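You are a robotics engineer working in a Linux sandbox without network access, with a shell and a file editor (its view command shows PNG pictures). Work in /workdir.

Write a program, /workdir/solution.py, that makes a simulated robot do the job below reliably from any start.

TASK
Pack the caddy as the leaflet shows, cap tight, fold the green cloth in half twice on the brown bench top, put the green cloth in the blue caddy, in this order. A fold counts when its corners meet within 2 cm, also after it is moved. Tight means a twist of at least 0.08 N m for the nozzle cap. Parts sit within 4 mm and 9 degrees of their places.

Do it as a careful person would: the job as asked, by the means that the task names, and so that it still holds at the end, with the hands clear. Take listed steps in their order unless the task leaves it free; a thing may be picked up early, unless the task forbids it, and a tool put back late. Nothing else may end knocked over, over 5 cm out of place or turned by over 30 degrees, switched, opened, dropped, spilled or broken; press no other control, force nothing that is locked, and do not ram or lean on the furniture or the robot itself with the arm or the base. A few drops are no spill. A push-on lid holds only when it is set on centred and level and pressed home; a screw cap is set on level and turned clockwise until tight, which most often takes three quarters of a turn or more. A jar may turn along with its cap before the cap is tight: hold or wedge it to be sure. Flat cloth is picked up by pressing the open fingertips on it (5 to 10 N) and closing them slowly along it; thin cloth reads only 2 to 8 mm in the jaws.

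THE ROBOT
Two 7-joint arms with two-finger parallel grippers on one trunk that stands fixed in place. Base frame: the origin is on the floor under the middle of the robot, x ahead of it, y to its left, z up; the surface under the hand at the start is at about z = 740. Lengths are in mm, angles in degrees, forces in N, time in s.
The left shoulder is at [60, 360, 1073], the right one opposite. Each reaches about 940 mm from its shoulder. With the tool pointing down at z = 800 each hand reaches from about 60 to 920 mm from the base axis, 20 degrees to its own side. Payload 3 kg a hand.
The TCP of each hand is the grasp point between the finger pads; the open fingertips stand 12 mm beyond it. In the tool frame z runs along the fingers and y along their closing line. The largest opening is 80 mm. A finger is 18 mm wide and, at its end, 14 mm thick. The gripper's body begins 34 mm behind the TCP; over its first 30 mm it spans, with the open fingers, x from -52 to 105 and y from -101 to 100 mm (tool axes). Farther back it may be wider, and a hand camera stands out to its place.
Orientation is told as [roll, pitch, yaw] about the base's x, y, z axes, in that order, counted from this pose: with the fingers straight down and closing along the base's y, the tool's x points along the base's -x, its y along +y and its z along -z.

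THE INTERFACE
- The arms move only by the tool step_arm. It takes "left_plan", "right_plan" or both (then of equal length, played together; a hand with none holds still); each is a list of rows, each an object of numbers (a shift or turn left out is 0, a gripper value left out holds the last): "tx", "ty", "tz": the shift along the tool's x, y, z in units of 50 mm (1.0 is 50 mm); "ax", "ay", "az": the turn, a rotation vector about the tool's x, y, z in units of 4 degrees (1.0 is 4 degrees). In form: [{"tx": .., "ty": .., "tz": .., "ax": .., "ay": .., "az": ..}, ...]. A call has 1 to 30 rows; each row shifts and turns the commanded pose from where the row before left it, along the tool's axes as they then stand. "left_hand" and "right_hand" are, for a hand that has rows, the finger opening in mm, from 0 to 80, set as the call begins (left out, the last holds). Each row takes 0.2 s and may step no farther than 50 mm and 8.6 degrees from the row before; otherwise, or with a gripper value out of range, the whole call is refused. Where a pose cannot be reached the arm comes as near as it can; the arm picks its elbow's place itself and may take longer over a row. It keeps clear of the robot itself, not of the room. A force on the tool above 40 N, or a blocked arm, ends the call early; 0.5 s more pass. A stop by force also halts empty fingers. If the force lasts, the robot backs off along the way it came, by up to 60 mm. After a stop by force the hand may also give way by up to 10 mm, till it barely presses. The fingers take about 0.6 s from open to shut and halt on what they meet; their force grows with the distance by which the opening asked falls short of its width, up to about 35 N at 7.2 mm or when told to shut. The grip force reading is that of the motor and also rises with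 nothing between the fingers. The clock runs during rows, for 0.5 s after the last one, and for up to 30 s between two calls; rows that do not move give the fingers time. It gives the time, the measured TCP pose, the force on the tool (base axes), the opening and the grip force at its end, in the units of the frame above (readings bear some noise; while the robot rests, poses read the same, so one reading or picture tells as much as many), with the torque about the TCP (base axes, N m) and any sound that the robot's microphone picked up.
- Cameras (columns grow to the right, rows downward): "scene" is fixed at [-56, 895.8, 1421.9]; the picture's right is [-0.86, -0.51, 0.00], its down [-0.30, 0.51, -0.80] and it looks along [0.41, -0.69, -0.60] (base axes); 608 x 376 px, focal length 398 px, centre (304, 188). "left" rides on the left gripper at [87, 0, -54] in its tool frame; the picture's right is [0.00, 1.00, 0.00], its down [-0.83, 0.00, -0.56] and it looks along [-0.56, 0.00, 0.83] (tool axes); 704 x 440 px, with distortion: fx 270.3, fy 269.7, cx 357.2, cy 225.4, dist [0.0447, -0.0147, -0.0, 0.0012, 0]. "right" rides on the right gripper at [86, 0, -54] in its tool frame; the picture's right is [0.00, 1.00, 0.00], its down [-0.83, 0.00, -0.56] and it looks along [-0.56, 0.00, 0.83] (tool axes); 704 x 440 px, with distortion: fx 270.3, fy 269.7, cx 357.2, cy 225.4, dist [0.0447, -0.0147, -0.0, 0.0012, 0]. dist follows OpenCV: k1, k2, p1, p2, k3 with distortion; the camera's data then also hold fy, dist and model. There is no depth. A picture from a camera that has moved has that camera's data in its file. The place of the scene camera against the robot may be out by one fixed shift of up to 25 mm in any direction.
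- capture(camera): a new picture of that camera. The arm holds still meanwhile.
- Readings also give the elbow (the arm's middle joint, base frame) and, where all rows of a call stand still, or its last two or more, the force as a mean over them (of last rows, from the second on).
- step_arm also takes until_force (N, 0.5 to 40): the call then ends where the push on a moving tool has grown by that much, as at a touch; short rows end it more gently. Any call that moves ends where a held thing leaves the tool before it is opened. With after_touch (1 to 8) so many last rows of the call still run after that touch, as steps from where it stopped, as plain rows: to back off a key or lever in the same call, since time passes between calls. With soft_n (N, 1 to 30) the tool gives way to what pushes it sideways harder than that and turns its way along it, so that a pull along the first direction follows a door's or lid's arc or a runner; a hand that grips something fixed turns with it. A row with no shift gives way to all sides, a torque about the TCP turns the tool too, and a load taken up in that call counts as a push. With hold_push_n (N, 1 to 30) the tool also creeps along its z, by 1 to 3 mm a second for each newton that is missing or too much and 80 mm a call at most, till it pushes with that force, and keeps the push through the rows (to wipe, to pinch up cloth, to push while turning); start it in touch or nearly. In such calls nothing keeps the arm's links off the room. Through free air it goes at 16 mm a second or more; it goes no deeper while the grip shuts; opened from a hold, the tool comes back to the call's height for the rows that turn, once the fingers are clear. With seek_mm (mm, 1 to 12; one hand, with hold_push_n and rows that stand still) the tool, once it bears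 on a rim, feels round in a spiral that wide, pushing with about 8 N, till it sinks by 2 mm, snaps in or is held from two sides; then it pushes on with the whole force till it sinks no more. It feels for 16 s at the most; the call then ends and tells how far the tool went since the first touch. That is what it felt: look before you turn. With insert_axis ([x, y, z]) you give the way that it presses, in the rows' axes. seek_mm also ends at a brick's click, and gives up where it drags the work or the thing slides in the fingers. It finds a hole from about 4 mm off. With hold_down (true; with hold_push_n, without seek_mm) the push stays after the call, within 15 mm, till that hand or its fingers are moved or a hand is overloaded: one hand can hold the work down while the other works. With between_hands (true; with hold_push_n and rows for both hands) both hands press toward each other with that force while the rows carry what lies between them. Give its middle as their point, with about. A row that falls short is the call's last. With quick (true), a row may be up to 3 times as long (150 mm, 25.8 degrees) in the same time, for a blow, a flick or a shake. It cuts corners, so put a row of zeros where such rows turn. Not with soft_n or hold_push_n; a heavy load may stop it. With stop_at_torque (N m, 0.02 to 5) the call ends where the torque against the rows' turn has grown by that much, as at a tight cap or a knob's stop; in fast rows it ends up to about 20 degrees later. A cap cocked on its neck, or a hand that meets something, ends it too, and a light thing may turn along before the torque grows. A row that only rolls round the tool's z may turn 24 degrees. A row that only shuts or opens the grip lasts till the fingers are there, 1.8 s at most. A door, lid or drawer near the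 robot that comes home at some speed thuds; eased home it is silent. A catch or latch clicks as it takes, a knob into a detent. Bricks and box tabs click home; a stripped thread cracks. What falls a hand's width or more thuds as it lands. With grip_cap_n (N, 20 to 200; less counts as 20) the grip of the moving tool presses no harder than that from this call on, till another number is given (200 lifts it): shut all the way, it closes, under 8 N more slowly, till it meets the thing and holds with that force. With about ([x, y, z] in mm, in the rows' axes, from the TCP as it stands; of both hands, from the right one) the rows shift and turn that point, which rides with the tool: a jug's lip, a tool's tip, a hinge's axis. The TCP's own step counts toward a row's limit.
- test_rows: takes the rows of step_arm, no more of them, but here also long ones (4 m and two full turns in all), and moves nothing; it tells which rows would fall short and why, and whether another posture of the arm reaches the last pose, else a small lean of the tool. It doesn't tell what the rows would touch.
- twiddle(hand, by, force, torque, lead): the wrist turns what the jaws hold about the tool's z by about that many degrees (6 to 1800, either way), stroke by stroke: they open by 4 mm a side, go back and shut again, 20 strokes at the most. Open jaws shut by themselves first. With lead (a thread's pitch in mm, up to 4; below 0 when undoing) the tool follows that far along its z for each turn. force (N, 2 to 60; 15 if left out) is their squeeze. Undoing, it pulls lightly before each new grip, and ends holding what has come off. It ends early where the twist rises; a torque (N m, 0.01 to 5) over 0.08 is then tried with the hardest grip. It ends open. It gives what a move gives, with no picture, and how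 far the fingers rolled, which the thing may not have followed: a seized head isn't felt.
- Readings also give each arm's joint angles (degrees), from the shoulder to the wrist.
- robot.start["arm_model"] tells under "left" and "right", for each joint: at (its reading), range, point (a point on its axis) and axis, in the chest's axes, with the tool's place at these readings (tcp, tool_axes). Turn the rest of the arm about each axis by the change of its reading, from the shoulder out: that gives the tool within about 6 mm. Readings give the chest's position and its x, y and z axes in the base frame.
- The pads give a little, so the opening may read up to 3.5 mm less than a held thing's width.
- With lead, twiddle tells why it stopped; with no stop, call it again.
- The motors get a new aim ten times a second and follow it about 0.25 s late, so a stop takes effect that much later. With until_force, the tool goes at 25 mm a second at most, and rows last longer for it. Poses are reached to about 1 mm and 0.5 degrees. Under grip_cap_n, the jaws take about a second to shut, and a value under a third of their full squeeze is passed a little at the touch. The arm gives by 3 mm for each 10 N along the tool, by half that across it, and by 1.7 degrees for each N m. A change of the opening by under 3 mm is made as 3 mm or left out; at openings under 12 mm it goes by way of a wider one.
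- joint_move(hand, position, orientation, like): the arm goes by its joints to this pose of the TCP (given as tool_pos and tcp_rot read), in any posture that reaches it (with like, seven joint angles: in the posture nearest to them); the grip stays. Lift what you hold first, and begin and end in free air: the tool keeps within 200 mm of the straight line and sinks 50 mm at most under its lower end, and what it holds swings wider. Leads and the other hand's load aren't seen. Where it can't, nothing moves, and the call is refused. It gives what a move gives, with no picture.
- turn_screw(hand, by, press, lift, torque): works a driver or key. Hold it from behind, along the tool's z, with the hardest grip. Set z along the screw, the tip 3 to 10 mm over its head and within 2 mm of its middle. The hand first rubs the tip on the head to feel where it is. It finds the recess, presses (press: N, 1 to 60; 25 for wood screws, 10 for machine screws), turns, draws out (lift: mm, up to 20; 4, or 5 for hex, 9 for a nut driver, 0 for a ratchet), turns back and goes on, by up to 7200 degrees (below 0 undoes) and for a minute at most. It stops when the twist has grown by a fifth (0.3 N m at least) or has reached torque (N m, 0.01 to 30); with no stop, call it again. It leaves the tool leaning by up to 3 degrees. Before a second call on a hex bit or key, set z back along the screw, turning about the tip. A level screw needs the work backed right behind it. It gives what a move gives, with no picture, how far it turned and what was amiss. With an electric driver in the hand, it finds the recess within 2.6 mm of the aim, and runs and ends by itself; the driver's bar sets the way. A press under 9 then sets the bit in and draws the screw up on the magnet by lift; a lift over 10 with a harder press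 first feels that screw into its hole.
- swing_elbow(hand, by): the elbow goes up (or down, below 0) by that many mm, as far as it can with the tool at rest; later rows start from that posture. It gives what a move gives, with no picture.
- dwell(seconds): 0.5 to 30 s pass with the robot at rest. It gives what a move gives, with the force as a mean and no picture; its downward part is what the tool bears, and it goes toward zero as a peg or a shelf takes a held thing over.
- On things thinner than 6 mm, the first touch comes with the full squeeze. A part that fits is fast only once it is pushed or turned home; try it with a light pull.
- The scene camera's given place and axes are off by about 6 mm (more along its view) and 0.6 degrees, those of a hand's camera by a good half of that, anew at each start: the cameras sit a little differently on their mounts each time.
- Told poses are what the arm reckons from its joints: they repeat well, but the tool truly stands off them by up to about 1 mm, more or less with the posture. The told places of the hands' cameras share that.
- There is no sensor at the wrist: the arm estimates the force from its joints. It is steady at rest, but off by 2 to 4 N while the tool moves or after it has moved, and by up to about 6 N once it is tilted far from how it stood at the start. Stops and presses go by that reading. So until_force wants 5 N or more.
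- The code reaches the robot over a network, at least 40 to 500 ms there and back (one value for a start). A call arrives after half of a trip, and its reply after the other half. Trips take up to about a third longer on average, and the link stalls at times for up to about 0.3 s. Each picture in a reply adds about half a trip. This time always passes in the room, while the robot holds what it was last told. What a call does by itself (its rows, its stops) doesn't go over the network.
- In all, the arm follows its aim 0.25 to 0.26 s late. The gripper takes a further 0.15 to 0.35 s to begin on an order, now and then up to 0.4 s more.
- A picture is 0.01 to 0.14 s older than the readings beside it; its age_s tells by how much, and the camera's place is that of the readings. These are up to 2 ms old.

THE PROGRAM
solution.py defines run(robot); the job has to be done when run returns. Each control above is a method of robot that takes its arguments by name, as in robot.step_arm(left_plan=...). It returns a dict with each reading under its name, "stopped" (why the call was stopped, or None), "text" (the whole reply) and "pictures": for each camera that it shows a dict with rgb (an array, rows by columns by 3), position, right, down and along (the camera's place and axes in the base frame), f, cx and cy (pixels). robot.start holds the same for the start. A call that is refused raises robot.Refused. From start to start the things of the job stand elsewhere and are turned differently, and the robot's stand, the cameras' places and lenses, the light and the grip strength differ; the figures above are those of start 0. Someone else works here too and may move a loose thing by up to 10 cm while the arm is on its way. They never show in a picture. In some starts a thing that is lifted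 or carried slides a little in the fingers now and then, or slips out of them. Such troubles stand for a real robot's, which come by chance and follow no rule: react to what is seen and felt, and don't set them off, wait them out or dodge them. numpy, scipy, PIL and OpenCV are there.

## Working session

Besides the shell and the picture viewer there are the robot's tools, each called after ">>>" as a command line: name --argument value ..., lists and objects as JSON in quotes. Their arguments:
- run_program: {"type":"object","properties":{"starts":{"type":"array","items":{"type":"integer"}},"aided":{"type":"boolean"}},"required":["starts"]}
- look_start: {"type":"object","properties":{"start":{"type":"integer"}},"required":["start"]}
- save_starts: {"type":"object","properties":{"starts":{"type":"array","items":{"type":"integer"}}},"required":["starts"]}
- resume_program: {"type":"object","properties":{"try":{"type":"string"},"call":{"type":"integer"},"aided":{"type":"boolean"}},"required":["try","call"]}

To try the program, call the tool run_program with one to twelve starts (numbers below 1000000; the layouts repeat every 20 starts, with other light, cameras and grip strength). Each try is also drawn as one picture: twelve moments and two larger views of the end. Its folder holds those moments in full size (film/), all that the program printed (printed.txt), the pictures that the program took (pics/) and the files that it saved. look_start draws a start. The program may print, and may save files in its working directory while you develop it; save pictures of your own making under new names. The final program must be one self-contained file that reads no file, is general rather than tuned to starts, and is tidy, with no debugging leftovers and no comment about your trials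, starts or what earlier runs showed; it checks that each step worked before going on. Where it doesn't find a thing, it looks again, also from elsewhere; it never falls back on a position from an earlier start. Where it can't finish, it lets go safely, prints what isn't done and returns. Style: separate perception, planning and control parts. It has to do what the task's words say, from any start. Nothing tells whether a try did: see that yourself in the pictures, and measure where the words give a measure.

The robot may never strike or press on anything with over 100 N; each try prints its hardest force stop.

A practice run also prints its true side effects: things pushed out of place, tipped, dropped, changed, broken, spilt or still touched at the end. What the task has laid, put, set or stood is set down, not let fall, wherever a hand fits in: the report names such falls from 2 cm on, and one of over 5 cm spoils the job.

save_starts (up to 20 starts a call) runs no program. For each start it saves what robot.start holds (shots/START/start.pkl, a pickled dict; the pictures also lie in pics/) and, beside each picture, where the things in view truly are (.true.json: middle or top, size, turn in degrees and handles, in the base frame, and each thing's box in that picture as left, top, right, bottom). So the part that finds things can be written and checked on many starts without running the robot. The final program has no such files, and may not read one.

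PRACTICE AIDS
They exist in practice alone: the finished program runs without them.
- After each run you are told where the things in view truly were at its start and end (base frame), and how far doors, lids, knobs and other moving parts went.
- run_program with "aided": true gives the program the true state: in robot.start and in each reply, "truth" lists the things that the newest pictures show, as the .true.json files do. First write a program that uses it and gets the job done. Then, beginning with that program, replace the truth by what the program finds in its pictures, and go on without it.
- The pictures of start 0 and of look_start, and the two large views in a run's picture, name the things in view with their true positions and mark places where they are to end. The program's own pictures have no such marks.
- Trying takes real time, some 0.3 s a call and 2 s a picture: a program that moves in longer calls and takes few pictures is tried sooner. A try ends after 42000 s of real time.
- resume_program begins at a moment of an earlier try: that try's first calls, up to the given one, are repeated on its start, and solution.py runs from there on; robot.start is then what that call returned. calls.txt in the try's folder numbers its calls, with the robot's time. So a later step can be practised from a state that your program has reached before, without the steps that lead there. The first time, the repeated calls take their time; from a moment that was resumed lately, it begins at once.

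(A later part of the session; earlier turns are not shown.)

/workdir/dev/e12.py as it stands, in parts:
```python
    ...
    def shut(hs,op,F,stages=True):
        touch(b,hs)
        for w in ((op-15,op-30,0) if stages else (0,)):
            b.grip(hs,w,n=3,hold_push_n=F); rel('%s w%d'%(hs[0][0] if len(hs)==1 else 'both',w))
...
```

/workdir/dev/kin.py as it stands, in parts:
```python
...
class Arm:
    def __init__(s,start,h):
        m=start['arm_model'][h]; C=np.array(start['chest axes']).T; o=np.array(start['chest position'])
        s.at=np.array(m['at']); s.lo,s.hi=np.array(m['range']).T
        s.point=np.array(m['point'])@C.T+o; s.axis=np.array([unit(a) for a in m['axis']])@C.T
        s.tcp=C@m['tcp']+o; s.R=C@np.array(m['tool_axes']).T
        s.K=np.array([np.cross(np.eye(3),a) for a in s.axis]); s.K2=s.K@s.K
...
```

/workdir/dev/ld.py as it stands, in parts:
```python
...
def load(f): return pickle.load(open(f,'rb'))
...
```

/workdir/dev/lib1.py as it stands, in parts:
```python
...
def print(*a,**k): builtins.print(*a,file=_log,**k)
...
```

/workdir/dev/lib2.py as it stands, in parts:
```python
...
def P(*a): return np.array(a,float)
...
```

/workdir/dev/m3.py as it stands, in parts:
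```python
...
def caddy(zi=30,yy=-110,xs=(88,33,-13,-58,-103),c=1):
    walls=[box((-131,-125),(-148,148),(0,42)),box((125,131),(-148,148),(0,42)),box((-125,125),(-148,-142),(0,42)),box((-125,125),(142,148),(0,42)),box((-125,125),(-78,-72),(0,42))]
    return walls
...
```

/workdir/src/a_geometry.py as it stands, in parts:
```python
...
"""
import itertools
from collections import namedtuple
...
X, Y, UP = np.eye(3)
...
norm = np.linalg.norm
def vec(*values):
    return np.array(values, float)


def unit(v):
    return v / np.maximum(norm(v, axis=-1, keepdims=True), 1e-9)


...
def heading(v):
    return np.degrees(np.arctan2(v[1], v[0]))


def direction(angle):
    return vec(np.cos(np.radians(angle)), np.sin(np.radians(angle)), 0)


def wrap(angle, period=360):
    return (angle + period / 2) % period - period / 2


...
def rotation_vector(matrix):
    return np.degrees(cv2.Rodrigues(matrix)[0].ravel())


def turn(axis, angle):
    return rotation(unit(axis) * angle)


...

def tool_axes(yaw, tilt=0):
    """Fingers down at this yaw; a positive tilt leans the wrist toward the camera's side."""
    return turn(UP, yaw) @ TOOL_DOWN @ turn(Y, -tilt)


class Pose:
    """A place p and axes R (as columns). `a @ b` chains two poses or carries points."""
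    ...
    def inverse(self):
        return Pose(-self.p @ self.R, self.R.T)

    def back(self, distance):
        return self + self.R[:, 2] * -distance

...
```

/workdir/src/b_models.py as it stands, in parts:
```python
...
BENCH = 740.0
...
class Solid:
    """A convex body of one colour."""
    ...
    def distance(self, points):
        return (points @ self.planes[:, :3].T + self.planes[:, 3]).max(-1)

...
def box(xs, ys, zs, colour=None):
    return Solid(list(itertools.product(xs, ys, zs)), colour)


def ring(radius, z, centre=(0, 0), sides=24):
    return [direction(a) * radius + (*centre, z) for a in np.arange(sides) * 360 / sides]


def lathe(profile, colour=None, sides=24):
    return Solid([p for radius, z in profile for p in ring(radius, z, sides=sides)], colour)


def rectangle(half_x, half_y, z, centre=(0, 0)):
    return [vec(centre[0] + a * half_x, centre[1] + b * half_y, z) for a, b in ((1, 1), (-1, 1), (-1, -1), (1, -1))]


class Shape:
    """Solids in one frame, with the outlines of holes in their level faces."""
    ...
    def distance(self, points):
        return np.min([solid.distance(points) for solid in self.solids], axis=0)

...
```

View /workdir/dev/v.png

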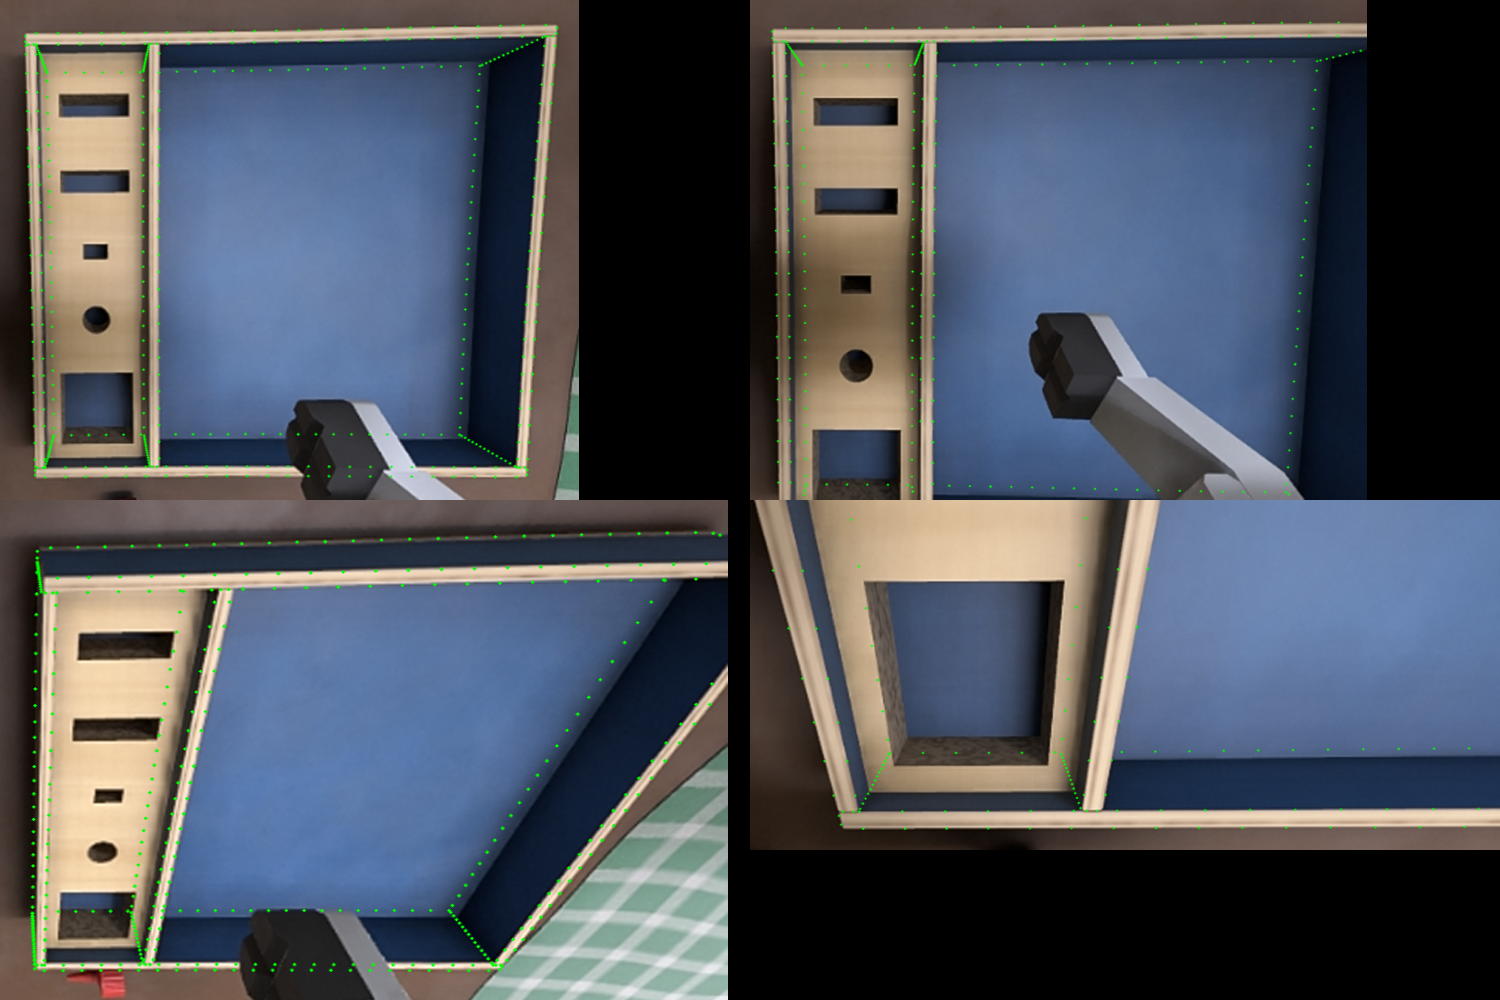

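```bash
cd /workdir && python3 dev/m4.py
```

```text
bottle z 31.0 x 92.89 w 46.01 y -109.97 w 46.02 q 0.92
pencil z 29.0 x -6.37 w 9.54 y -110.15 w 15.44 q 0.86
pad1 z 29.1 x -49.65 w 13.49 y -109.98 w 42.45 q 0.89
pad2 z 29.1 x -95.05 w 13.44 y -110.09 w 42.36 q 0.86
brush 8 [  35.81 -109.62   29.78] 0.6860676747867832
brush 8.5 [  36.4  -109.98   29.75] 0.8835463288627275
brush 9 [  36.87 -109.94   28.68] 0.8262324253267741
rack z 22.8 x -32.22 w 194.29 y -210.72 w 52.59 q 0.53
r1 z 23.3 x -57.73 w 13.91 y -210.58 w 42.56 q 0.90
r2 z 23.3 x -103.12 w 13.86 y -210.64 w 42.55 q 0.88
```

View /workdir/dev/v.png

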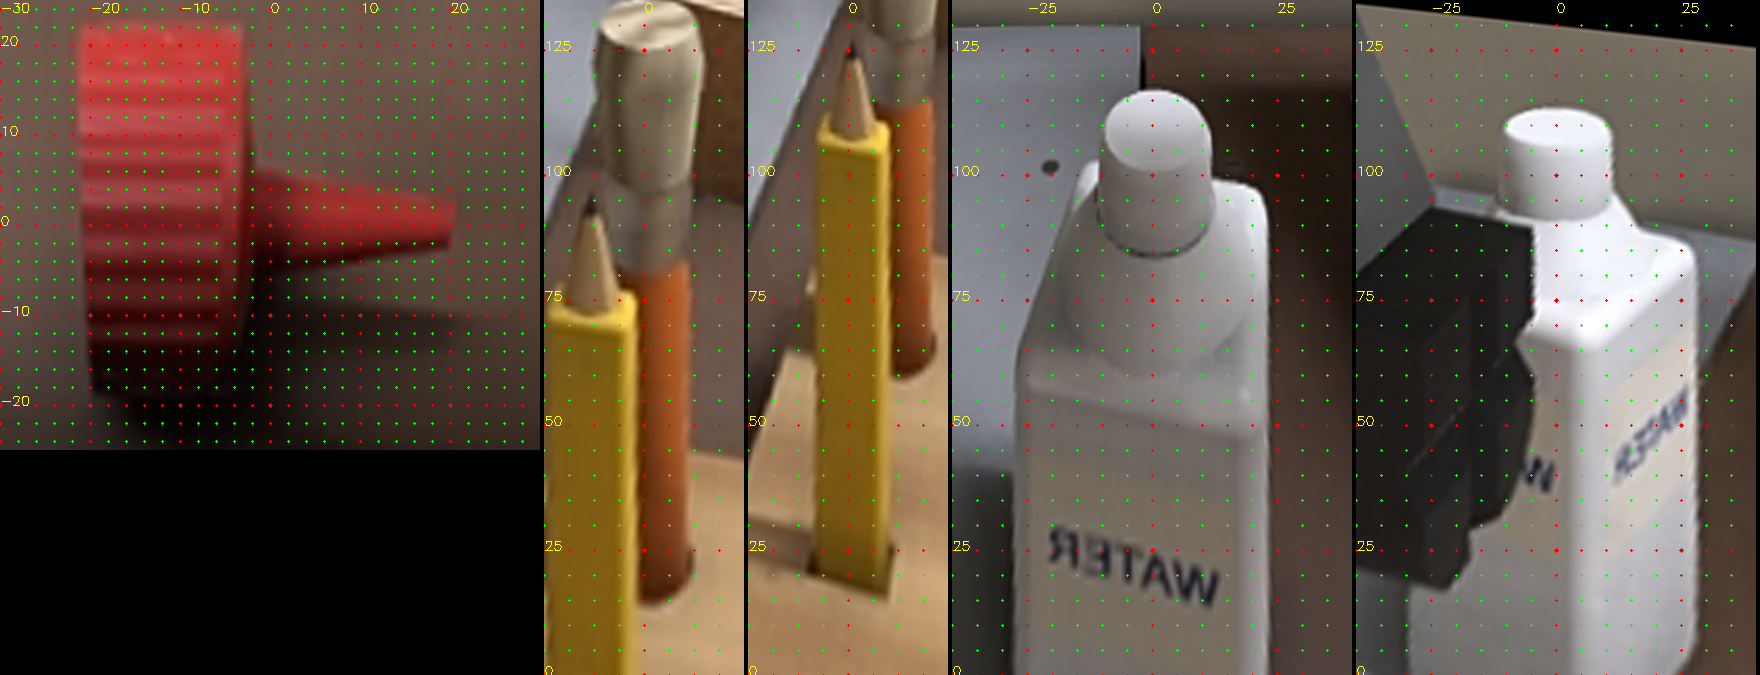

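```bash
cd /workdir && cat >> src/b_models.py <<'E'


def hand_shape(opening):
    """The gripper in its tool frame; the first two solids are the fingertips."""
    half = opening / 2
    tips = [box((-9, 9), (side * half, side * (half + 14)), (-10, 12)) for side in (1, -1)]
    knuckles = [Solid([(x, side * (half + y), z) for x in (-10.5, 10.5)
                       for y, z in ((2, -10), (16, -10), (27, -25), (27, -36), (2, -36))]) for side in (1, -1)]
    return Shape(tips + knuckles + HAND_BODY, spacing=40)


HAND_BODY = [Solid([(side * x, y, z) for side in (1, -1) for y in (-101, 101)
                    for x, z in ((18, -34), (21, -70), (32, -90), (32, -110))]),
             box((-52, -20), (-17, 17), (-83, -48)),
             box((74, 110), (-17, 17), (-84, -52)),
             box((20, 100), (-20, 20), (-112, -80)),
             lathe([(46, -110), (62, -125), (62, -260)], sides=8)]
hand_shape = functools.lru_cache(None)(hand_shape)

Grasp = namedtuple("Grasp", "pose width cost")


class Part:
    """A thing to pack. Its frame stands at the middle of its foot, as it is to sit in the caddy.

    twins: turns that leave it looking the same. rests: how it can lie on a level top.
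    holds: (height, heading of the closing line, width, cost) of the places to take it by.
    """

    def __init__(self, name, solids, twins, rests, holds):
        self.name, self.shape, self.twins, self.rests = name, Shape(solids, spacing=3), twins, rests
        self.height = self.shape.corners[:, 2].max()
        self.middle = UP * self.height / 2
        self.grasps = [Grasp(Pose(UP * height, tool_axes(closing - 90, tilt)), width, cost)
                       for height, closing, width, cost in holds for tilt in range(-110, 111, 10)]
        self.grasps = [grasp for grasp in self.grasps if self.clears_hand(grasp)]

    def clears_hand(self, grasp):
        points = grasp.pose.inverse() @ self.shape.points
        bulges = (np.abs(points[:, 1]) > grasp.width / 2 + 1) & (np.abs(points[:, 0]) < 9) & (points[:, 2] < 12)
        return not bulges.any() and min(solid.distance(points).min() for solid in HAND_BODY) > 2.5


def spins(count):
    return [Pose(R=turn(UP, 360 * k / count)) for k in range(count)]


def lying(axis, height, middle):
    """On its side, with this point of its axis over the origin."""
    R = turn(axis, 90)
    return Pose(UP * height - R @ UP * middle, R)


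def rounded_block(half, radius, height, colour):
    arc = [direction(a) * radius + np.sign(direction(a // 90 * 90 + 45)) * (half - radius)
           for quarter in range(0, 360, 90) for a in quarter + vec(0, 30, 60, 89.9)]
    levels = ((0, 0.92), (radius / 2, 0.99), (radius, 1), (height - radius, 1), (height - radius / 2, 0.99),
              (height, 0.92))
    return Solid([p * scale + UP * z for p in arc for z, scale in levels], colour)


BOTTLE = Part("bottle", [rounded_block(22, 4, 78, "white"), lathe([(20.5, 78), (12, 93)], "white"),
                         lathe([(11, 93), (11, 110)], "white")],
              spins(4), [Pose(), lying(Y, 22, 55)], [(79, 90, 44, 0), (66, 90, 44, 2), (50, 90, 44, 4)])
CAP = Part("cap", [lathe([(15, 0), (15, 15), (13.5, 17)], "red"), lathe([(5.5, 17), (2.2, 40)], "red")],
           spins(24), [lying(Y, 15, 20), Pose()], [(9.5, 90, 30, 0)])
BRUSH = Part("brush", [lathe([(8, 0), (8, 75)], "orange"), lathe([(8, 75), (8, 93)]),
                       lathe([(8, 93), (11, 116), (10, 126)])],
             spins(24), [Pose(), lying(Y, 9, 63)], [(80, 90, 16, 0), (66, 90, 16, 1)])
PENCIL = Part("pencil", [box((-4, 4), (-7, 7), (0, 102), "yellow"), lathe([(4, 102), (0.3, 122)], sides=8)],
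              spins(2), [Pose(), lying(Y, 4, 61)], [(92, 90, 14, 0), (92, 0, 8, 2), (76, 90, 14, 3)])
PAD = Part("pad", [box((-6, 6), (-20, 20), (0, 60), "wood")],
           spins(2) + [spin @ Pose(UP * 60, turn(Y, 180)) for spin in spins(2)],
           [Pose(), lying(Y, 6, 30), lying(X, 20, 30)], [(54, 90, 40, 0), (54, 0, 12, 1)])

FLOOR, INSERT_TOP, WALL_TOP = 6.0, 30.0, 42.0
INSERT_Y = -110.0
SOCKETS = {"bottle": 93.5, "brush": 36.3, "pencil": -6.6, "first pad": -50.0, "second pad": -95.0}
PARTS = {"bottle": BOTTLE, "cap": CAP, "brush": BRUSH, "pencil": PENCIL, "first pad": PAD, "second pad": PAD}
CADDY = Shape([box((-131, -125), (-148, 148), (0, WALL_TOP)), box((125, 131), (-148, 148), (0, WALL_TOP)),
               box((-126, 126), (-148, -142), (0, WALL_TOP)), box((-126, 126), (142, 148), (0, WALL_TOP)),
               box((-126, 126), (-78, -72), (0, WALL_TOP)), box((-125, 125), (-142, -78), (0, INSERT_TOP)),
               box((-125, 125), (-72, 142), (0, FLOOR))],
              [rectangle(23.3, 23.3, INSERT_TOP, (SOCKETS["bottle"], INSERT_Y)),
               ring(8.8, INSERT_TOP, (SOCKETS["brush"], INSERT_Y)),
               rectangle(5, 8, INSERT_TOP, (SOCKETS["pencil"], INSERT_Y)),
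               rectangle(7, 21.2, INSERT_TOP, (SOCKETS["first pad"], INSERT_Y)),
               rectangle(7, 21.2, INSERT_TOP, (SOCKETS["second pad"], INSERT_Y))], spacing=6)
COMPARTMENT = vec(0, 35, FLOOR)

RACK_FLOOR, RACK_TOP = 5.0, 23.0
RACK_SLOTS = ((BRUSH, 65.0), (PENCIL, 19.0), (PAD, -26.0), (PAD, -71.0))
RACK = Shape([box((-97, 97), (-26.3, 26.3), (0, RACK_TOP))],
             [rectangle(7, 21.2, RACK_TOP, (x, 0)) for part, x in RACK_SLOTS if part is PAD], spacing=6)
LEAFLET = Shape([Solid([(x, y, z) for y in (-210, 210) for x, z in ((0, 0), (153, 265), (193, 0))], "white")],
                spacing=12)
E
sed -i 's/^import itertools/import functools\nimport itertools/' src/a_geometry.py
cat > src/d_planning.py <<'E'

# ======================================================================================
# Planning
# ======================================================================================

HANDS = ("right", "left")
WRIST = 207.0
CRUISE = 1050.0
BENCH_CLUTTER = 165.0

Route = namedtuple("Route", "cost way joints bones by_rows")


def stacked(ways, length=30, angle=8):
    """Ways of equally many poses, cut into equally many short steps: places, axes, and the poses' steps."""
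    p = np.array([[pose.p for pose in way] for way in ways])
    R = np.array([[pose.R for pose in way] for way in ways])
    places, axes, marks = [p[:, 0]], [R[:, 0]], [0]
    for k in range(1, p.shape[1]):
        shift = p[:, k] - p[:, k - 1]
        twist = Rotation.from_matrix(R[:, k - 1].transpose(0, 2, 1) @ R[:, k]).as_rotvec()
        count = int(max(norm(shift, axis=1).max() / length, np.degrees(norm(twist, axis=1).max()) / angle)) + 1
        for share in np.arange(1, count + 1) / count:
            places.append(p[:, k - 1] + shift * share)
            axes.append(R[:, k - 1] @ Rotation.from_rotvec(twist * share).as_matrix())
        marks.append(len(places) - 1)
    return np.array(places), np.array(axes), marks


class Arm:
    """An arm's kinematics, for many postures at a time."""

    def __init__(self, start, hand):
        model = start["arm_model"][hand]
        chest = Pose(start["chest position"], np.array(start["chest axes"]).T)
        self.at = np.array(model["at"])
        self.low, self.high = np.array(model["range"]).T
        self.points, self.axes = chest @ model["point"], unit(np.array(model["axis"])) @ chest.R.T
        self.tool = chest @ Pose(model["tcp"], np.array(model["tool_axes"]).T)
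        self.shoulder = self.points[1]
        self.cross = np.array([np.cross(np.eye(3), axis) for axis in self.axes])

    def chain(self, joints):
        """The tool's places and axes, and the joints' points and axes."""
        angle = np.radians(joints - self.at).T[..., None, None]
        turns = np.eye(3) + np.sin(angle) * self.cross[:, None] + (1 - np.cos(angle)) * (self.cross @ self.cross)[:, None]
        R, shift, points, axes = np.broadcast_to(np.eye(3), turns[0].shape), 0, [], []
        for point, axis, one in zip(self.points, self.axes, turns):
            points.append(R @ point + shift)
            axes.append(R @ axis)
            R = R @ one
            shift = points[-1] - R @ point
        return R @ self.tool.p + shift, R @ self.tool.R, np.stack(points, 1), np.stack(axes, 1)

    def correction(self, joints, p, R, free, damping=1e-4):
        """The least change of the free joints toward the poses, and how far off they are."""
        place, frame, points, axes = self.chain(joints)
        twist = np.cross(frame, R, axis=1).sum(2) / 2
        past = np.einsum("nij,nij->n", frame, R) < 1
        twist[past] = unit(twist[past] + 1e-6)
        error = np.hstack([(p - place) / 500, twist])
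        slopes = np.concatenate([np.cross(axes, place[:, None] - points) / 500, axes], 2) * free[..., None]
        pull = np.linalg.solve(slopes.transpose(0, 2, 1) @ slopes + damping * np.eye(6), error[..., None])
        return np.degrees((slopes @ pull)[..., 0]), np.abs(error).max(1)

    def postures(self, p, R):
        """Various postures that reach each of the poses, and the pose that each belongs to."""
        seeds = np.array([(-0.7 * swing, 25, swing, 125, roll, 50, 0)
                          for swing in (0, -20, 20, -40, 40, -65, 65) for roll in (0, 110, -110)], float)
        owner = np.repeat(np.arange(len(p)), len(seeds))
        p, R, joints = p[owner], R[owner], np.tile(seeds, (len(p), 1))
        joints[:, 0] += heading((p - WRIST * R[..., 2] - self.shoulder).T)
        joints[:, 6] = wrap(heading(np.einsum("nij,ni->jn", self.chain(joints)[1], R[..., 0])) + 45) - 45
        free = np.tile(np.arange(7) != 2, (len(p), 1))
        for _ in range(16):
            change, error = self.correction(joints, p, R, free, 5e-4)
            change *= 30 / np.maximum(np.abs(change).max(1, keepdims=True), 30)
            joints = np.clip(joints + change, self.low, self.high)
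        good = error < 2e-3
        keep = np.unique(np.c_[owner, (joints / 8).round()][good], axis=0, return_index=True)[1]
        return joints[good][keep], owner[good][keep]

    def bones(self, joints):
        """Points along the arm's middle line, from its foot to the hand."""
        place, frame, points, _ = self.chain(joints)
        knots = [points[:, 0] - UP * 300, points[:, 0], points[:, 3], points[:, 4]]
        line = [a + (b - a) * share for a, b in zip(knots, knots[1:]) for share in (0, 0.25, 0.5, 0.75)]
        return np.stack(line + [points[:, 4], place - frame[..., 2] * WRIST, place - frame[..., 2] * 140], 1)

    def follow(self, joints, places, axes):
        """How the joints go when rows lead the tool through the poses, and how awkward that is."""
        path, stuck, lost = [], 0, False
        for p, R in zip(places, axes):
            free = np.ones(joints.shape, bool)
            for _ in range(3):
                change, error = self.correction(joints, p, R, free)
                free &= (joints + change > self.low) & (joints + change < self.high)
                joints = np.clip(joints + change, self.low, self.high)
            camera = p + R @ vec(100, 0, -68) - self.shoulder
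            lost = lost | (error > 6e-3) | (norm(camera[:, :2], axis=1) < 116)
            stuck = stuck + ~free.all(1)
            path.append(joints)
        path = np.array(path)
        margin = np.minimum(np.minimum(path - self.low, self.high - path).min((0, 2)), 25)
        speed = np.abs(np.diff(path, axis=0, prepend=path[:1])).max((0, 2))
        elbow = self.chain(path[::3].reshape(-1, 7))[2][:, 3, 2].reshape(-1, len(joints)).min(0)
        cost = (2 * stuck + 2 * np.maximum(12 - margin, 0) + 0.2 * (25 - margin) + 0.7 * np.maximum(speed - 15, 0)
                + np.maximum(1200 - elbow, 0) / 15 + np.maximum(50 - path[..., 3].min(0), 0) / 2)
        return path, np.where(lost, np.inf, cost)

    def routes(self, ways, now, tool, by_rows_only=False):
        """For each way, the postures to go it in, best first; entered by rows from the present one, or by joints."""
        places, axes, marks = stacked(ways)
        lead = stacked([[tool, way[0]] for way in ways])
        path, entry = self.follow(np.tile(now, (len(ways), 1)), *lead[:2])
        joints, owner, entry = path[-1], np.arange(len(ways)), entry / 4
        if not by_rows_only:
            others, owners = self.postures(places[0], axes[0])
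            joints, owner = np.vstack([joints, others]), np.concatenate([owner, owners])
            entry = np.concatenate([entry, 2 + np.abs(others[:, 2]) / 30 + np.abs(others - now).max(1) / 100])
        path, cost = self.follow(joints, places[:, owner], axes[:, owner])
        cost, found = cost + entry, [[] for _ in ways]
        for k in np.argsort(cost)[:np.isfinite(cost).sum()]:
            if len(found[owner[k]]) < 8:
                bones = self.bones(path[marks, k])
                found[owner[k]].append(Route(cost[k], ways[owner[k]], joints[k], bones, k < len(ways)))
        return found

    def strain(self, pose):
        """A quick guess at how awkward a pose is for the arm."""
        reach = pose.back(WRIST).p - self.shoulder
        return max(340 - norm(reach), norm(reach) - 720, 0) / 8


class Obstacles:
    """Points on everything that the hand and arm must keep off."""

    def __init__(self, clouds):
        self.points = np.vstack(clouds)
        self.tree = cKDTree(self.points)

    def gap(self, shape, pose):
        """The room between a shape and the obstacles or the bench, counted up to 20 mm."""
        gap, into = 20.0, pose.inverse()
        for solid in shape.solids:
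            corners = pose @ solid.corners
            low, high = corners.min(0) - gap, corners.max(0) + gap
            near = self.points[self.points[:, 2] > low[2]]
            near = near[((near > low) & (near < high)).all(1)]
            gap = min(gap, corners[:, 2].min() - BENCH + 6, solid.distance(into @ near).min(initial=gap))
            if gap < 0:
                break
        return gap

    def arm_gap(self, bones):
        points = bones[:, 8:14].reshape(-1, 3)
        return min(self.tree.query(points)[0].min(), points[:, 2].min() - BENCH) - 65


def crowding(gap):
    return np.inf if gap < 2 else max(12 - gap, 0) ** 2 / 5


Transfer = namedtuple("Transfer", "route grasp start goal pick place")

OPEN_BY, RELEASE_BY, STAND_OFF = 18, 10, 70


def hub(pose):
    """Free air from which to begin a way."""
    return Pose((np.clip(pose.p[0], 450, 600), pose.p[1], CRUISE), pose.R)


def aloft(tool, grasp=None, part=None):
    """The tool raised till it, and what it holds, clear all that stands on the bench."""
    points = hand_shape(80).corners
    if part:
        points = np.vstack([points, grasp.pose.inverse() @ part.shape.corners])
    return tool + UP * max(BENCH + BENCH_CLUTTER - (tool @ points)[:, 2].min(), 0)


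def way_in(tool):
    return [aloft(tool.back(STAND_OFF)), tool.back(STAND_OFF), tool]


def way_out(tool):
    return [tool.back(45), aloft(tool.back(45))]


def hand_poses(arm, obstacles, frames, grasp, opening, rise):
    """Cost and frame of each of a part's frames in which the hand has room for the grasp."""
    hand, found = hand_shape(round(opening)), []
    for frame in frames:
        tool = frame @ grasp.pose
        lean = np.degrees(np.arccos(np.clip(-tool.R[2, 2], -1, 1)))
        cost = arm.strain(tool) + lean / 15
        if abs(tool.R[2, 1]) > 0.1 or lean > 95 or cost > 25:
            continue
        gap = 20
        for pose in (tool, tool.back(22), tool.back(45), tool + UP * rise):
            gap = min(gap, obstacles.gap(hand, pose)) if gap > 2 else gap
        if gap > 2:
            found.append((cost + crowding(gap), frame))
    return found


def transfer_way(part, grasp, pick, place):
    before = way_in(pick)
    return [hub(before[0])] + before + [aloft(pick, grasp, part), aloft(place, grasp, part), place] + way_out(place)


def plan_transfers(arm, now, tool, obstacles, part, start, goals, limit=40):
    """Ways to take a part from where it rests to one of the goals, best first."""
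    options = []
    for grasp in part.grasps:
        picks = hand_poses(arm, obstacles, [start @ twin for twin in part.twins], grasp, grasp.width + OPEN_BY, 30)
        places = picks and hand_poses(arm, obstacles, goals, grasp, grasp.width + RELEASE_BY, 25)
        for (first, origin), (second, goal) in itertools.product(picks, places):
            swing = norm(rotation_vector(origin.R.T @ goal.R))
            options.append((grasp.cost + first + second + swing / 60, grasp, origin, goal))
    options.sort(key=lambda option: option[0])
    plans = []
    for first in range(0, min(len(options), 6 * limit), limit):
        batch = options[first:first + limit]
        ways = [transfer_way(part, grasp, origin @ grasp.pose, goal @ grasp.pose) for _, grasp, origin, goal in batch]
        for (cost, grasp, origin, goal), routes in zip(batch, arm.routes(ways, now, tool)):
            for route in [route for route in routes[:3] if obstacles.arm_gap(route.bones) > 0][:1]:
                route = route._replace(cost=route.cost + cost)
                plans.append(Transfer(route, grasp, origin, goal, origin @ grasp.pose, goal @ grasp.pose))
        if plans and min(plan.route.cost for plan in plans) < batch[-1][0] + 12:
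            break
    return sorted(plans, key=lambda plan: plan.route.cost)
E
cat > dev/t1.py <<'E'
exec(open('/workdir/dev/ld.py').read())
exec(open('/workdir/dev/truth.py').read())
for p in (BOTTLE,CAP,BRUSH,PENCIL,PAD): print(p.name,len(p.shape.points),[(int(g.pose.p[2]),g.width,int(round(np.degrees(np.arctan2(-g.pose.R[2,0],-g.pose.R[2,2]))))) for g in p.grasps][:30] if p in (BOTTLE,BRUSH) else len(p.grasps))
for n in map(int,sys.argv[1:]):
    st=load(f'shots/{n}/start.pkl'); W=layout(n); arm=Arm(st,'right'); now=np.array(st['right_joint angles']); tool=Pose(st['right_tool_pos'],tool_axes(0))
    for name,part in PARTS.items():
        cl=[CADDY and W['caddy']@CADDY.points,W['rack']@RACK.points,W['leaflet']@LEAFLET.points]+[W[k]@PARTS[k].shape.points for k in PARTS if k!=name]
        seat=W['caddy']@Pose((SOCKETS[name],INSERT_Y,FLOOR)) if name!='cap' else W['bottle']+UP*104
        t=time.time(); P=plan_transfers(arm,now,tool,Obstacles(cl),part,W[name],[seat@s for s in part.twins if s.R[2,2]>0])
        if P:
            p=P[0]; d=lambda T:'(%d,%d)'%(heading(T.R[:,1])-90,np.degrees(np.arctan2(-T.R[2,0],-T.R[2,2])))
            print(n,name,'%.1fs'%(time.time()-t),len(P),'cost %.1f'%p.route.cost,'h',p.grasp.pose.p[2],'w',p.grasp.width,d(p.pick),d(p.place),p.route.joints.round(),p.route.by_rows)
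        else: print(n,name,'NONE %.1fs'%(time.time()-t))
        W[name]=seat
E
cat > dev/truth.py <<'E'
import json,glob
LAY=[(420,-60),(570,-110),(570,-110),(520,-110),(470,-160),(520,-160),(520,-60),(470,-210),(520,-110),(520,-210),(570,-210),(570,-210),(470,-110),(570,-160),(620,-160),(570,-60),(470,-110),(520,-210),(470,-110),(520,-160)]
NAMES={'square bottle':BOTTLE,'nozzle cap':CAP,'round brush':BRUSH,'flat pencil':PENCIL,'clamp pad':PAD}
def true_pose(t):
    part=NAMES[t['name']]; c=np.array(t['centre']); 
    if t['tilt']<45: R=turn(UP,t['yaw']+90)
    else: R=turn(UP,t['yaw'])@turn(Y,t['tilt'])
    return Pose(c-R@part.middle,R)
def layout(n):
    T={}; cx,cy=LAY[n%20]
    for f in glob.glob(f'/workdir/shots/{n%20}/pics/*.true.json'):
        t=json.load(open(f)); t=t if isinstance(t,list) else t.get('things',t)
        for x in t: T[(x['name'],tuple(x.get('centre',())))]=x
    W={'caddy':Pose((cx,cy,740)),'rack':Pose((cx-32,cy-210,740))}; pads=['first pad','second pad']
    for (name,c),x in sorted(T.items()):
        if name in NAMES: W[pads.pop() if name=='clamp pad' else NAMES[name].name]=true_pose(x)
        if name=='leaflet': W['leaflet']=Pose((c[0]-96.5,c[1],740))
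    W.setdefault('leaflet',Pose((cx+290,cy+36,740))); W.setdefault('brush',Pose((cx+33,cy-210,745))); W.setdefault('pencil',Pose((cx-13,cy-210,745)))
    return W
E
python3 dev/t1.py 0 2 6
```

```text
bottle 4184 [(79, 44, -110), (79, 44, -100), (79, 44, -90), (79, 44, -80), (79, 44, -70), (79, 44, -60), (79, 44, -50), (79, 44, -40), (79, 44, 0), (79, 44, 40), (79, 44, 50), (79, 44, 60), (79, 44, 70), (79, 44, 80), (79, 44, 90), (79, 44, 100), (79, 44, 110), (66, 44, -110), (66, 44, -100), (66, 44, -90), (66, 44, -80), (66, 44, -70), (66, 44, -60), (66, 44, -50), (66, 44, 50), (66, 44, 60), (66, 44, 70), (66, 44, 80), (66, 44, 90), (66, 44, 100)]
cap 694 23
brush 1461 [(80, 16, -110), (80, 16, -100), (80, 16, -90), (80, 16, -80), (80, 16, -70), (80, 16, -60), (80, 16, -50), (80, 16, 50), (80, 16, 60), (80, 16, 70), (80, 16, 80), (80, 16, 90), (80, 16, 100), (80, 16, 110), (66, 16, -110), (66, 16, -100), (66, 16, -90), (66, 16, -80), (66, 16, -70), (66, 16, -60), (66, 16, -50), (66, 16, 60), (66, 16, 70), (66, 16, 80), (66, 16, 90), (66, 16, 100), (66, 16, 110)]
pencil 814 62
pad 1338 46
0 bottle 1.3s 29 cost 0.2 h 79.0 w 44 (11,0) (0,0) [  3.   0.   1. 122.   0.  58.  -7.] True
0 cap NONE 0.1s
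0 brush 2.6s 15 cost 22.2 h 80.0 w 16 (-45,-50) (-255,-50) [ -3.   6.  -4. 117.  29.  99.  31.] True
0 pencil 1.4s 28 cost 6.7 h 92.0 w 14 (0,0) (0,0) [  7. -25.   6. 147.   3.  57.  11.] True
0 first pad 1.2s 14 cost 16.0 h 54.0 w 12 (-74,-70) (90,-70) [-13.  22.  -6. 104.  55. 104.  43.] True
0 second pad 1.4s 9 cost 21.8 h 54.0 w 12 (-11,-50) (90,-50) [ -0.   6.  -1. 115.   8. 108.   9.] True
2 bottle 1.3s 24 cost 0.3 h 79.0 w 44 (-254,0) (90,0) [  6.   1.   1. 121.  -0.  58. -99.] True
2 cap NONE 0.0s
2 brush 2.6s 17 cost 22.2 h 80.0 w 16 (-45,-50) (-255,-50) [ -6.  26.  -5.  89.  29. 109.  32.] True
2 pencil 1.4s 31 cost 0.0 h 92.0 w 14 (0,0) (0,0) [  4.  -7.   1. 130.   0.  57.   5.] True
2 first pad 0.9s 10 cost 26.7 h 54.0 w 40 (0,20) (0,20) [ 44. -35. -40. 154. -39.  39.  34.] False
2 second pad 1.4s 26 cost 9.3 h 54.0 w 40 (56,0) (0,0) [  6. -23.  -7. 146.  -3.  57. -55.] True
6 bottle 1.1s 29 cost 0.5 h 79.0 w 44 (-28,0) (0,0) [  7.   1.   3. 120.  -0.  59.  38.] True
6 cap 1.1s 20 cost 12.0 h 9.5 w 30 (45,0) (-255,-90) [ 10.   4.   8. 117.  -1.  59. -27.] True
6 brush 2.5s 17 cost 22.2 h 80.0 w 16 (-45,-50) (-255,-50) [ -4.  22.  -3.  94.  30. 105.  35.] True
6 pencil 1.5s 37 cost 0.0 h 92.0 w 14 (0,0) (0,0) [  7. -14.   4. 138.   1.  57.  10.] True
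6 first pad 1.0s 7 cost 26.6 h 54.0 w 40 (67,20) (0,20) [ 67.  -8. -65. 129.  15.  47. -75.] False
6 second pad NONE 0.1s
```

```bash
cd /workdir && python3 - <<'E'
s=open('src/d_planning.py').read()
i=s.index('def crowding(gap)')
s=s[:i]+'''def crowding(gap):
    return np.inf if gap < 2 else max(11 - gap, 0) ** 2 / 8


Stance = namedtuple("Stance", "cost frame tool opening")
Transfer = namedtuple("Transfer", "cost grasp pick place route")

STAND_OFF = 70


def hub(pose):
    """Free air from which to begin a way."""
    return Pose((np.clip(pose.p[0], 450, 600), pose.p[1], CRUISE), pose.R)


def aloft(tool, load=None):
    """The tool raised till it, and the points of its load, clear all that stands on the bench."""
    points = hand_shape(80).corners if load is None else np.vstack([hand_shape(80).corners, load])
    return tool + UP * max(BENCH + BENCH_CLUTTER - (tool @ points)[:, 2].min(), 0)


def way_in(tool):
    return [aloft(tool.back(STAND_OFF)), tool.back(STAND_OFF), tool]


def way_out(tool):
    return [tool.back(45), aloft(tool.back(45))]


def load_of(part, grasp):
    return grasp.pose.inverse() @ part.shape.corners


class PartPlanner:
    """Finds how one arm can take a part from one place to another."""

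    def __init__(self, arm, joints, tool, obstacles, part):
        self.arm, self.joints, self.tool, self.obstacles, self.part = arm, joints, tool, obstacles, part

    def stance(self, frame, grasp, slacks):
        """The hand at a grasp of the part in this frame, opened by the best of the slacks; None without room."""
        tool = frame @ grasp.pose
        lean = np.degrees(np.arccos(np.clip(-tool.R[2, 2], -1, 1)))
        if abs(tool.R[2, 1]) > 0.1 or lean > 95 or self.arm.strain(tool) > 20:
            return None
        best = None
        for k, slack in enumerate(slacks):
            opening, gap = round(grasp.width + slack), 20
            for pose in (tool, tool.back(22), tool.back(45), tool + UP * 28):
                gap = min(gap, self.obstacles.gap(hand_shape(opening), pose)) if gap >= 2 else gap
            cost = self.arm.strain(tool) + lean / 12 + crowding(gap) + 3 * k
            if cost < (best.cost if best else np.inf):
                best = Stance(cost, frame, tool, opening)
            if gap > 7 or gap < -8:
                break
        return best

    def stances(self, frames, slacks, grasps=None):
        """By grasp, the stances in which the hand has room."""
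        found = {}
        for k in range(len(self.part.grasps)) if grasps is None else grasps:
            stances = [stance for frame in frames if (stance := self.stance(frame, self.part.grasps[k], slacks))]
            if stances:
                found[k] = stances
        return found

    def picks(self, rest, grasps=None):
        return self.stances([rest @ twin for twin in self.part.twins], (18, 8), grasps)

    def places(self, goal, grasps=None):
        return self.stances([goal @ twin for twin in self.part.twins], (9,), grasps)

    def pairs(self, picks, places):
        found = []
        for k in picks.keys() & places.keys():
            grasp = self.part.grasps[k]
            for pick, place in itertools.product(picks[k], places[k]):
                swing = norm(rotation_vector(pick.tool.R.T @ place.tool.R))
                found.append(Transfer(grasp.cost + pick.cost + place.cost + swing / 60, grasp, pick, place, None))
        return sorted(found, key=lambda transfer: transfer.cost)

    def way(self, transfer):
        pick, place, load = transfer.pick.tool, transfer.place.tool, load_of(self.part, transfer.grasp)
        before = way_in(pick)
        return [hub(before[0])] + before + [aloft(pick, load), aloft(place, load), place] + way_out(place)

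    def routed(self, transfers, batch=40, batches=6):
        """Those of the transfers that the arm can do, best first."""
        found = []
        for first in range(0, min(len(transfers), batch * batches), batch):
            some = transfers[first:first + batch]
            for transfer, routes in zip(some, self.arm.routes([self.way(t) for t in some], self.joints, self.tool)):
                route = next((route for route in routes if self.obstacles.arm_gap(route.bones) > 0), None)
                if route:
                    found.append(transfer._replace(cost=transfer.cost + route.cost, route=route))
            if found and min(transfer.cost for transfer in found) < some[-1].cost + 10:
                break
        return sorted(found, key=lambda transfer: transfer.cost)

    def rests_at(self, spot):
        for rest in self.part.rests:
            upright = rest.R[2, 2] > 0.9
            for yaw in range(0, 360 // (len(self.part.twins) if upright and self.part is not PAD else 1), 30):
                yield Pose(spot, turn(UP, yaw)) @ rest

    def plan(self, rest, goal, spots):
        """Transfers to the goal, or, where there is no good one, to a free spot from which to take it anew."""
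        picks, places = self.picks(rest), self.places(goal)
        direct = self.routed(self.pairs(picks, places))
        if not picks or (direct and direct[0].cost < 32):
            return direct, True
        stopovers, aside = [], []
        for spot in spots:
            for stop in self.rests_at(spot):
                first = self.pairs(picks, self.places(stop, picks))[:3]
                second = first and self.pairs(self.picks(stop, places), places)
                aside += first
                stopovers += [t._replace(cost=t.cost + second[0].cost) for t in first if second]
            if len(stopovers) > 30:
                break
        found = self.routed(sorted(stopovers, key=lambda transfer: transfer.cost), batches=2)
        if direct and (not found or direct[0].cost < found[0].cost + 8):
            return direct, True
        return found or self.routed(sorted(aside, key=lambda transfer: transfer.cost), batches=2), False
'''
open('src/d_planning.py','w').write(s)
s=open('src/b_models.py').read()
s=s.replace("[(54, 90, 40, 0), (54, 0, 12, 1)]","[(55, 90, 40, 0), (54, 0, 12, 1)]").replace("for tilt in range(-110, 111, 10)]","for tilt in range(-90, 91, 10)]")
open('src/b_models.py','w').write(s)
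E
cat > dev/t1.py <<'E'
exec(open('/workdir/dev/ld.py').read())
exec(open('/workdir/dev/truth.py').read())
d=lambda T:'(%d,%d)'%(wrap(heading(T.R[:,1])-90),round(np.degrees(np.arctan2(-T.R[2,0],-T.R[2,2]))))
for n in map(int,sys.argv[1:]):
    st=load(f'shots/{n}/start.pkl'); W=layout(n); arm=Arm(st,'right'); now=np.array(st['right_joint angles']); tool=Pose(st['right_tool_pos'],tool_axes(0)); out=[]
    for name,part in PARTS.items():
        if name in('brush','pencil') and n not in (0,7,14): W[name]=W['caddy']@Pose((SOCKETS[name],INSERT_Y,FLOOR)); continue
        cl=[W['caddy']@CADDY.points,W['rack']@RACK.points,W['leaflet']@LEAFLET.points]+[W[k]@PARTS[k].shape.points for k in PARTS if k!=name]
        seat=W['caddy']@Pose((SOCKETS[name],INSERT_Y,FLOOR)) if name!='cap' else W['bottle']+UP*104
        s=name[:3]+':'
        for k in range(3):
            t=time.time(); P,direct=PartPlanner(arm,now,tool,Obstacles(cl),part).plan(W[name],seat,[W['caddy']@(COMPARTMENT+o) for o in ([0,0,0],[55,0,0],[-55,0,0],[0,45,0],[0,-45,0])])
            if not P: s+='NONE'; break
            p=P[0]; s+=' c%d w%d/%d%s%s %.0fs'%(p.cost,p.grasp.width,p.pick.opening,d(p.pick.tool),d(p.place.tool),time.time()-t)
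            if direct: break
            s+=' >>'; W[name]=p.place.frame
        W[name]=seat; out.append(s)
    print(n,' | '.join(out[1:] if ' c0' in out[0] or ' c1 ' in out[0] else out),flush=True)
E
export OMP_NUM_THREADS=1 OPENBLAS_NUM_THREADS=1; (python3 dev/t1.py 0 1 2 3 4 5 6 7 8 9 > /tmp/a.txt 2>&1 &) ; python3 dev/t1.py 10 11 12 13 14 15 16 17 18 19 > /tmp/b.txt 2>&1; sleep 15; cat /tmp/a.txt /tmp/b.txt
```

```text
0 cap:NONE | bru: c16 w16/34(-45,-50)(105,-50) 3s | pen: c6 w14/32(0,0)(0,0) 1s | fir: c15 w12/30(-74,-60)(90,-60) 1s | sec: c16 w12/30(-11,-50)(90,-50) 1s
1 cap:NONE | fir: c12 w40/58(122,-20)(-180,-20) 1s | sec: c4 w40/58(-70,0)(0,0) 1s
2 cap:NONE | fir: c17 w40/58(0,20)(0,20) 1s | sec: c4 w40/58(56,0)(0,0) 1s
3 cap: c11 w30/48(69,10)(105,-80) 3s | fir: c23 w40/58(95,20)(0,20) 1s | sec: c7 w40/58(0,-10)(0,-10) 1s
4 cap: c15 w30/48(26,-30)(150,60) 3s | fir: c18 w12/30(7,-50)(90,-50) 1s | sec: c11 w40/58(-77,-20)(0,-20) 1s
5 cap:NONE | fir: c29 w40/58(146,20)(0,20) 1s | sec: c17 w40/48(-29,-20)(0,-20) 2s
6 cap: c11 w30/48(45,0)(105,-90) 2s | fir: c17 w40/58(67,20)(0,20) 1s | sec:NONE
7 cap:NONE | bru: c16 w16/34(-45,-50)(105,-50) 3s | pen: c1 w14/32(0,0)(0,0) 1s | fir: c15 w40/58(48,0)(0,0) 9s >> c13 w12/30(90,-60)(90,-60) 1s | sec: c19 w12/30(-76,-50)(-90,-50) 1s
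8 cap: c15 w30/48(29,0)(105,-90) 2s | fir: c22 w12/20(-90,-60)(-90,-60) 1s | sec: c7 w40/58(0,-10)(0,-10) 1s
9 cap:NONE | fir: c14 w12/30(-139,-60)(-90,-60) 1s | sec: c17 w40/58(-68,-20)(0,-20) 1s
10 bot: c2 w44/62(16,0)(0,0) 1s | cap: c16 w30/48(66,-30)(30,60) 2s | fir: c17 w40/58(101,-30)(-180,-30) 1s | sec: c7 w40/58(-54,0)(0,0) 1s
11 bot: c2 w44/62(-41,0)(0,0) 1s | cap:NONE | fir: c12 w40/58(77,20)(0,20) 1s | sec: c5 w40/58(-80,0)(0,0) 1s
12 cap: c28 w30/48(-156,-10)(150,80) 2s | fir: c23 w12/20(-90,-60)(-90,-60) 1s | sec: c10 w40/58(0,-20)(0,-20) 1s
13 cap: c18 w30/48(144,0)(120,-90) 2s | fir: c17 w40/58(-149,0)(-150,0) 6s >> c13 w12/30(120,-60)(90,-60) 1s | sec: c2 w40/58(11,0)(0,0) 1s
14 bot: c6 w44/62(19,0)(0,0) 1s | cap: c11 w30/48(159,10)(135,-80) 3s | bru: c16 w16/34(105,50)(45,50) 3s | pen: c0 w14/32(0,0)(0,0) 1s | fir: c11 w40/58(93,-20)(-180,-20) 1s | sec: c3 w40/58(27,0)(0,0) 1s
15 cap: c25 w30/48(-155,0)(150,-90) 2s | fir: c12 w40/58(38,-20)(-180,-20) 1s | sec: c7 w40/48(-32,0)(0,0) 2s
16 cap:NONE | fir: c27 w40/58(96,20)(0,20) 1s | sec: c9 w40/58(66,-10)(0,-10) 1s
17 cap: c12 w30/48(154,20)(135,-70) 3s | fir: c17 w40/58(127,-20)(-180,-20) 1s | sec: c5 w40/58(0,0)(0,0) 1s
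18 cap: c16 w30/48(-90,-40)(90,50) 2s | fir: c16 w12/30(-109,-60)(-90,-60) 1s | sec: c19 w12/30(-61,-50)(90,-50) 1s
19 cap:NONE | fir: c11 w12/30(162,0)(90,0) 7s >> c13 w12/30(90,-60)(90,-60) 1s | sec: c14 w40/58(66,-20)(0,-20) 1s
```

```bash
cd /workdir && python3 - <<'E'
s=open('src/b_models.py').read()
i=s.index('class Part:'); j=s.index('def spins(')
s=s[:i]+'''def holds(height, closing, width, cost, short=0, tilts=range(-90, 91, 10)):
    """Grasps across a part's axis at this height, with the closing line at this heading."""
    return [Grasp(Pose(UP * height, tool_axes(closing - 90, tilt)).back(short), width, cost) for tilt in tilts]


def loose_holds(height, skews, width, cost, short=0):
    """Grasps of a lying part with the closing line askew; it turns to fit as the jaws shut."""
    return [Grasp(Pose(UP * height, turn(X, skew) @ tool_axes(0, tilt)).back(short), width, cost)
            for skew in skews for tilt in (-90, 90)]


class Part:
    """A thing to pack. Its frame stands at the middle of its foot, as it is to sit in the caddy.

    twins: turns that leave it looking the same. rests: the ways it can lie on a level top.
    """

    def __init__(self, name, solids, twins, rests, grasps):
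        self.name, self.shape, self.twins, self.rests = name, Shape(solids, spacing=3), twins, rests
        self.height = self.shape.corners[:, 2].max()
        self.middle = UP * self.height / 2
        self.grasps = [grasp for grasp in grasps if self.clears_hand(grasp)]

    def clears_hand(self, grasp):
        points = grasp.pose.inverse() @ self.shape.points
        bulges = (np.abs(points[:, 1]) > grasp.width / 2 + 1) & (np.abs(points[:, 0]) < 9) & (points[:, 2] < 12)
        return not bulges.any() and min(solid.distance(points).min() for solid in HAND_BODY) > 2.5


'''+s[j:]
s=s.replace("[(79, 90, 44, 0), (66, 90, 44, 2), (50, 90, 44, 4)])","holds(79, 90, 44, 0) + holds(66, 90, 44, 2))")
s=s.replace("[(9.5, 90, 30, 0)])","\n           holds(9.5, 90, 30, 0) + loose_holds(9.5, (-15, 15), 33, 2)\n           + loose_holds(20, (90,), 40, 3) + loose_holds(20, (75, 105), 45, 5))")
s=s.replace("[(80, 90, 16, 0), (66, 90, 16, 1)])","holds(80, 90, 16, 0) + holds(76, 90, 16, 2, 4.5))")
s=s.replace("[(92, 90, 14, 0), (92, 0, 8, 2), (76, 90, 14, 3)])","\n              holds(92, 90, 14, 0) + holds(92, 0, 8, 2) + holds(90, 90, 14, 3, 9.5))")
s=s.replace("[(55, 90, 40, 0), (54, 0, 12, 1)])","\n           holds(55, 90, 40, 0) + holds(54, 0, 12, 1) + holds(52, 90, 40, 3, 7.5))")
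s=s.replace(", \n",",\n")
open('src/b_models.py','w').write(s)
E
export OMP_NUM_THREADS=1 OPENBLAS_NUM_THREADS=1; (python3 dev/t1.py 0 1 2 5 6  > /tmp/a.txt 2>&1 &) ; python3 dev/t1.py 7 9 11 16 19 12 > /tmp/b.txt 2>&1; sleep 5; cat /tmp/a.txt /tmp/b.txt | cut -c1-330
```

```text
0 cap: c36 w45/63(-159,0)(-165,0) 7s >> c17 w30/48(90,0)(90,-90) 3s | bru: c16 w16/34(-45,-50)(105,-50) 3s | pen: c6 w14/32(0,0)(0,0) 2s | fir: c15 w12/30(-74,-60)(90,-60) 2s | sec: c16 w12/30(-11,-50)(90,-50) 2s
1 cap: c39 w40/58(-160,-15)(-150,0) 7s >> c17 w30/48(120,0)(120,-90) 3s | fir: c10 w40/58(122,-20)(-180,-20) 2s | sec: c4 w40/58(-70,0)(0,0) 2s
2 cap: c52 w45/53(-20,15)(-45,0) 8s >> c21 w30/48(-150,0)(150,-90) 3s | fir: c17 w40/58(0,20)(0,20) 1s | sec: c4 w40/58(56,0)(0,0) 2s
5 cap:NONE | fir: c28 w40/58(146,20)(0,20) 1s | sec: c16 w40/58(-29,-20)(0,-20) 2s
6 cap: c11 w30/48(45,0)(105,-90) 3s | fir: c15 w40/58(67,20)(0,20) 1s | sec: c23 w40/58(22,20)(150,-70) 16s >> c3 w40/58(-30,0)(0,0) 2s
7 cap: c32 w40/58(109,15)(120,0) 7s >> c18 w30/48(30,0)(75,-90) 3s | bru: c16 w16/34(-45,-50)(105,-50) 4s | pen: c1 w14/32(0,0)(0,0) 2s | fir: c15 w40/58(48,0)(0,0) 13s >> c13 w12/30(90,-60)(90,-60) 2s | sec: c19 w12/30(-76,-50)(-90,-50) 2s
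9 cap:NONE | fir: c14 w12/30(-139,-60)(-90,-60) 2s | sec: c16 w40/58(-68,-20)(0,-20) 2s
11 bot: c2 w44/62(-41,0)(0,0) 1s | cap: c35 w40/58(44,0)(60,0) 7s >> c18 w30/48(-30,0)(105,-90) 2s | fir: c11 w40/58(77,20)(0,20) 1s | sec: c5 w40/58(-80,0)(0,0) 2s
16 cap: c30 w40/58(26,0)(30,0) 7s >> c21 w30/48(-60,0)(105,-90) 2s | fir: c26 w40/58(96,20)(0,20) 2s | sec: c8 w40/58(66,-10)(0,-10) 2s
19 cap:NONE | fir: c29 w40/58(72,-30)(-180,-30) 1s | sec: c14 w40/58(66,-20)(0,-20) 2s
12 cap: c28 w30/48(-156,-10)(150,80) 2s | fir: c23 w12/20(-90,-60)(-90,-60) 1s | sec: c10 w40/58(0,-20)(0,-20) 2s
```

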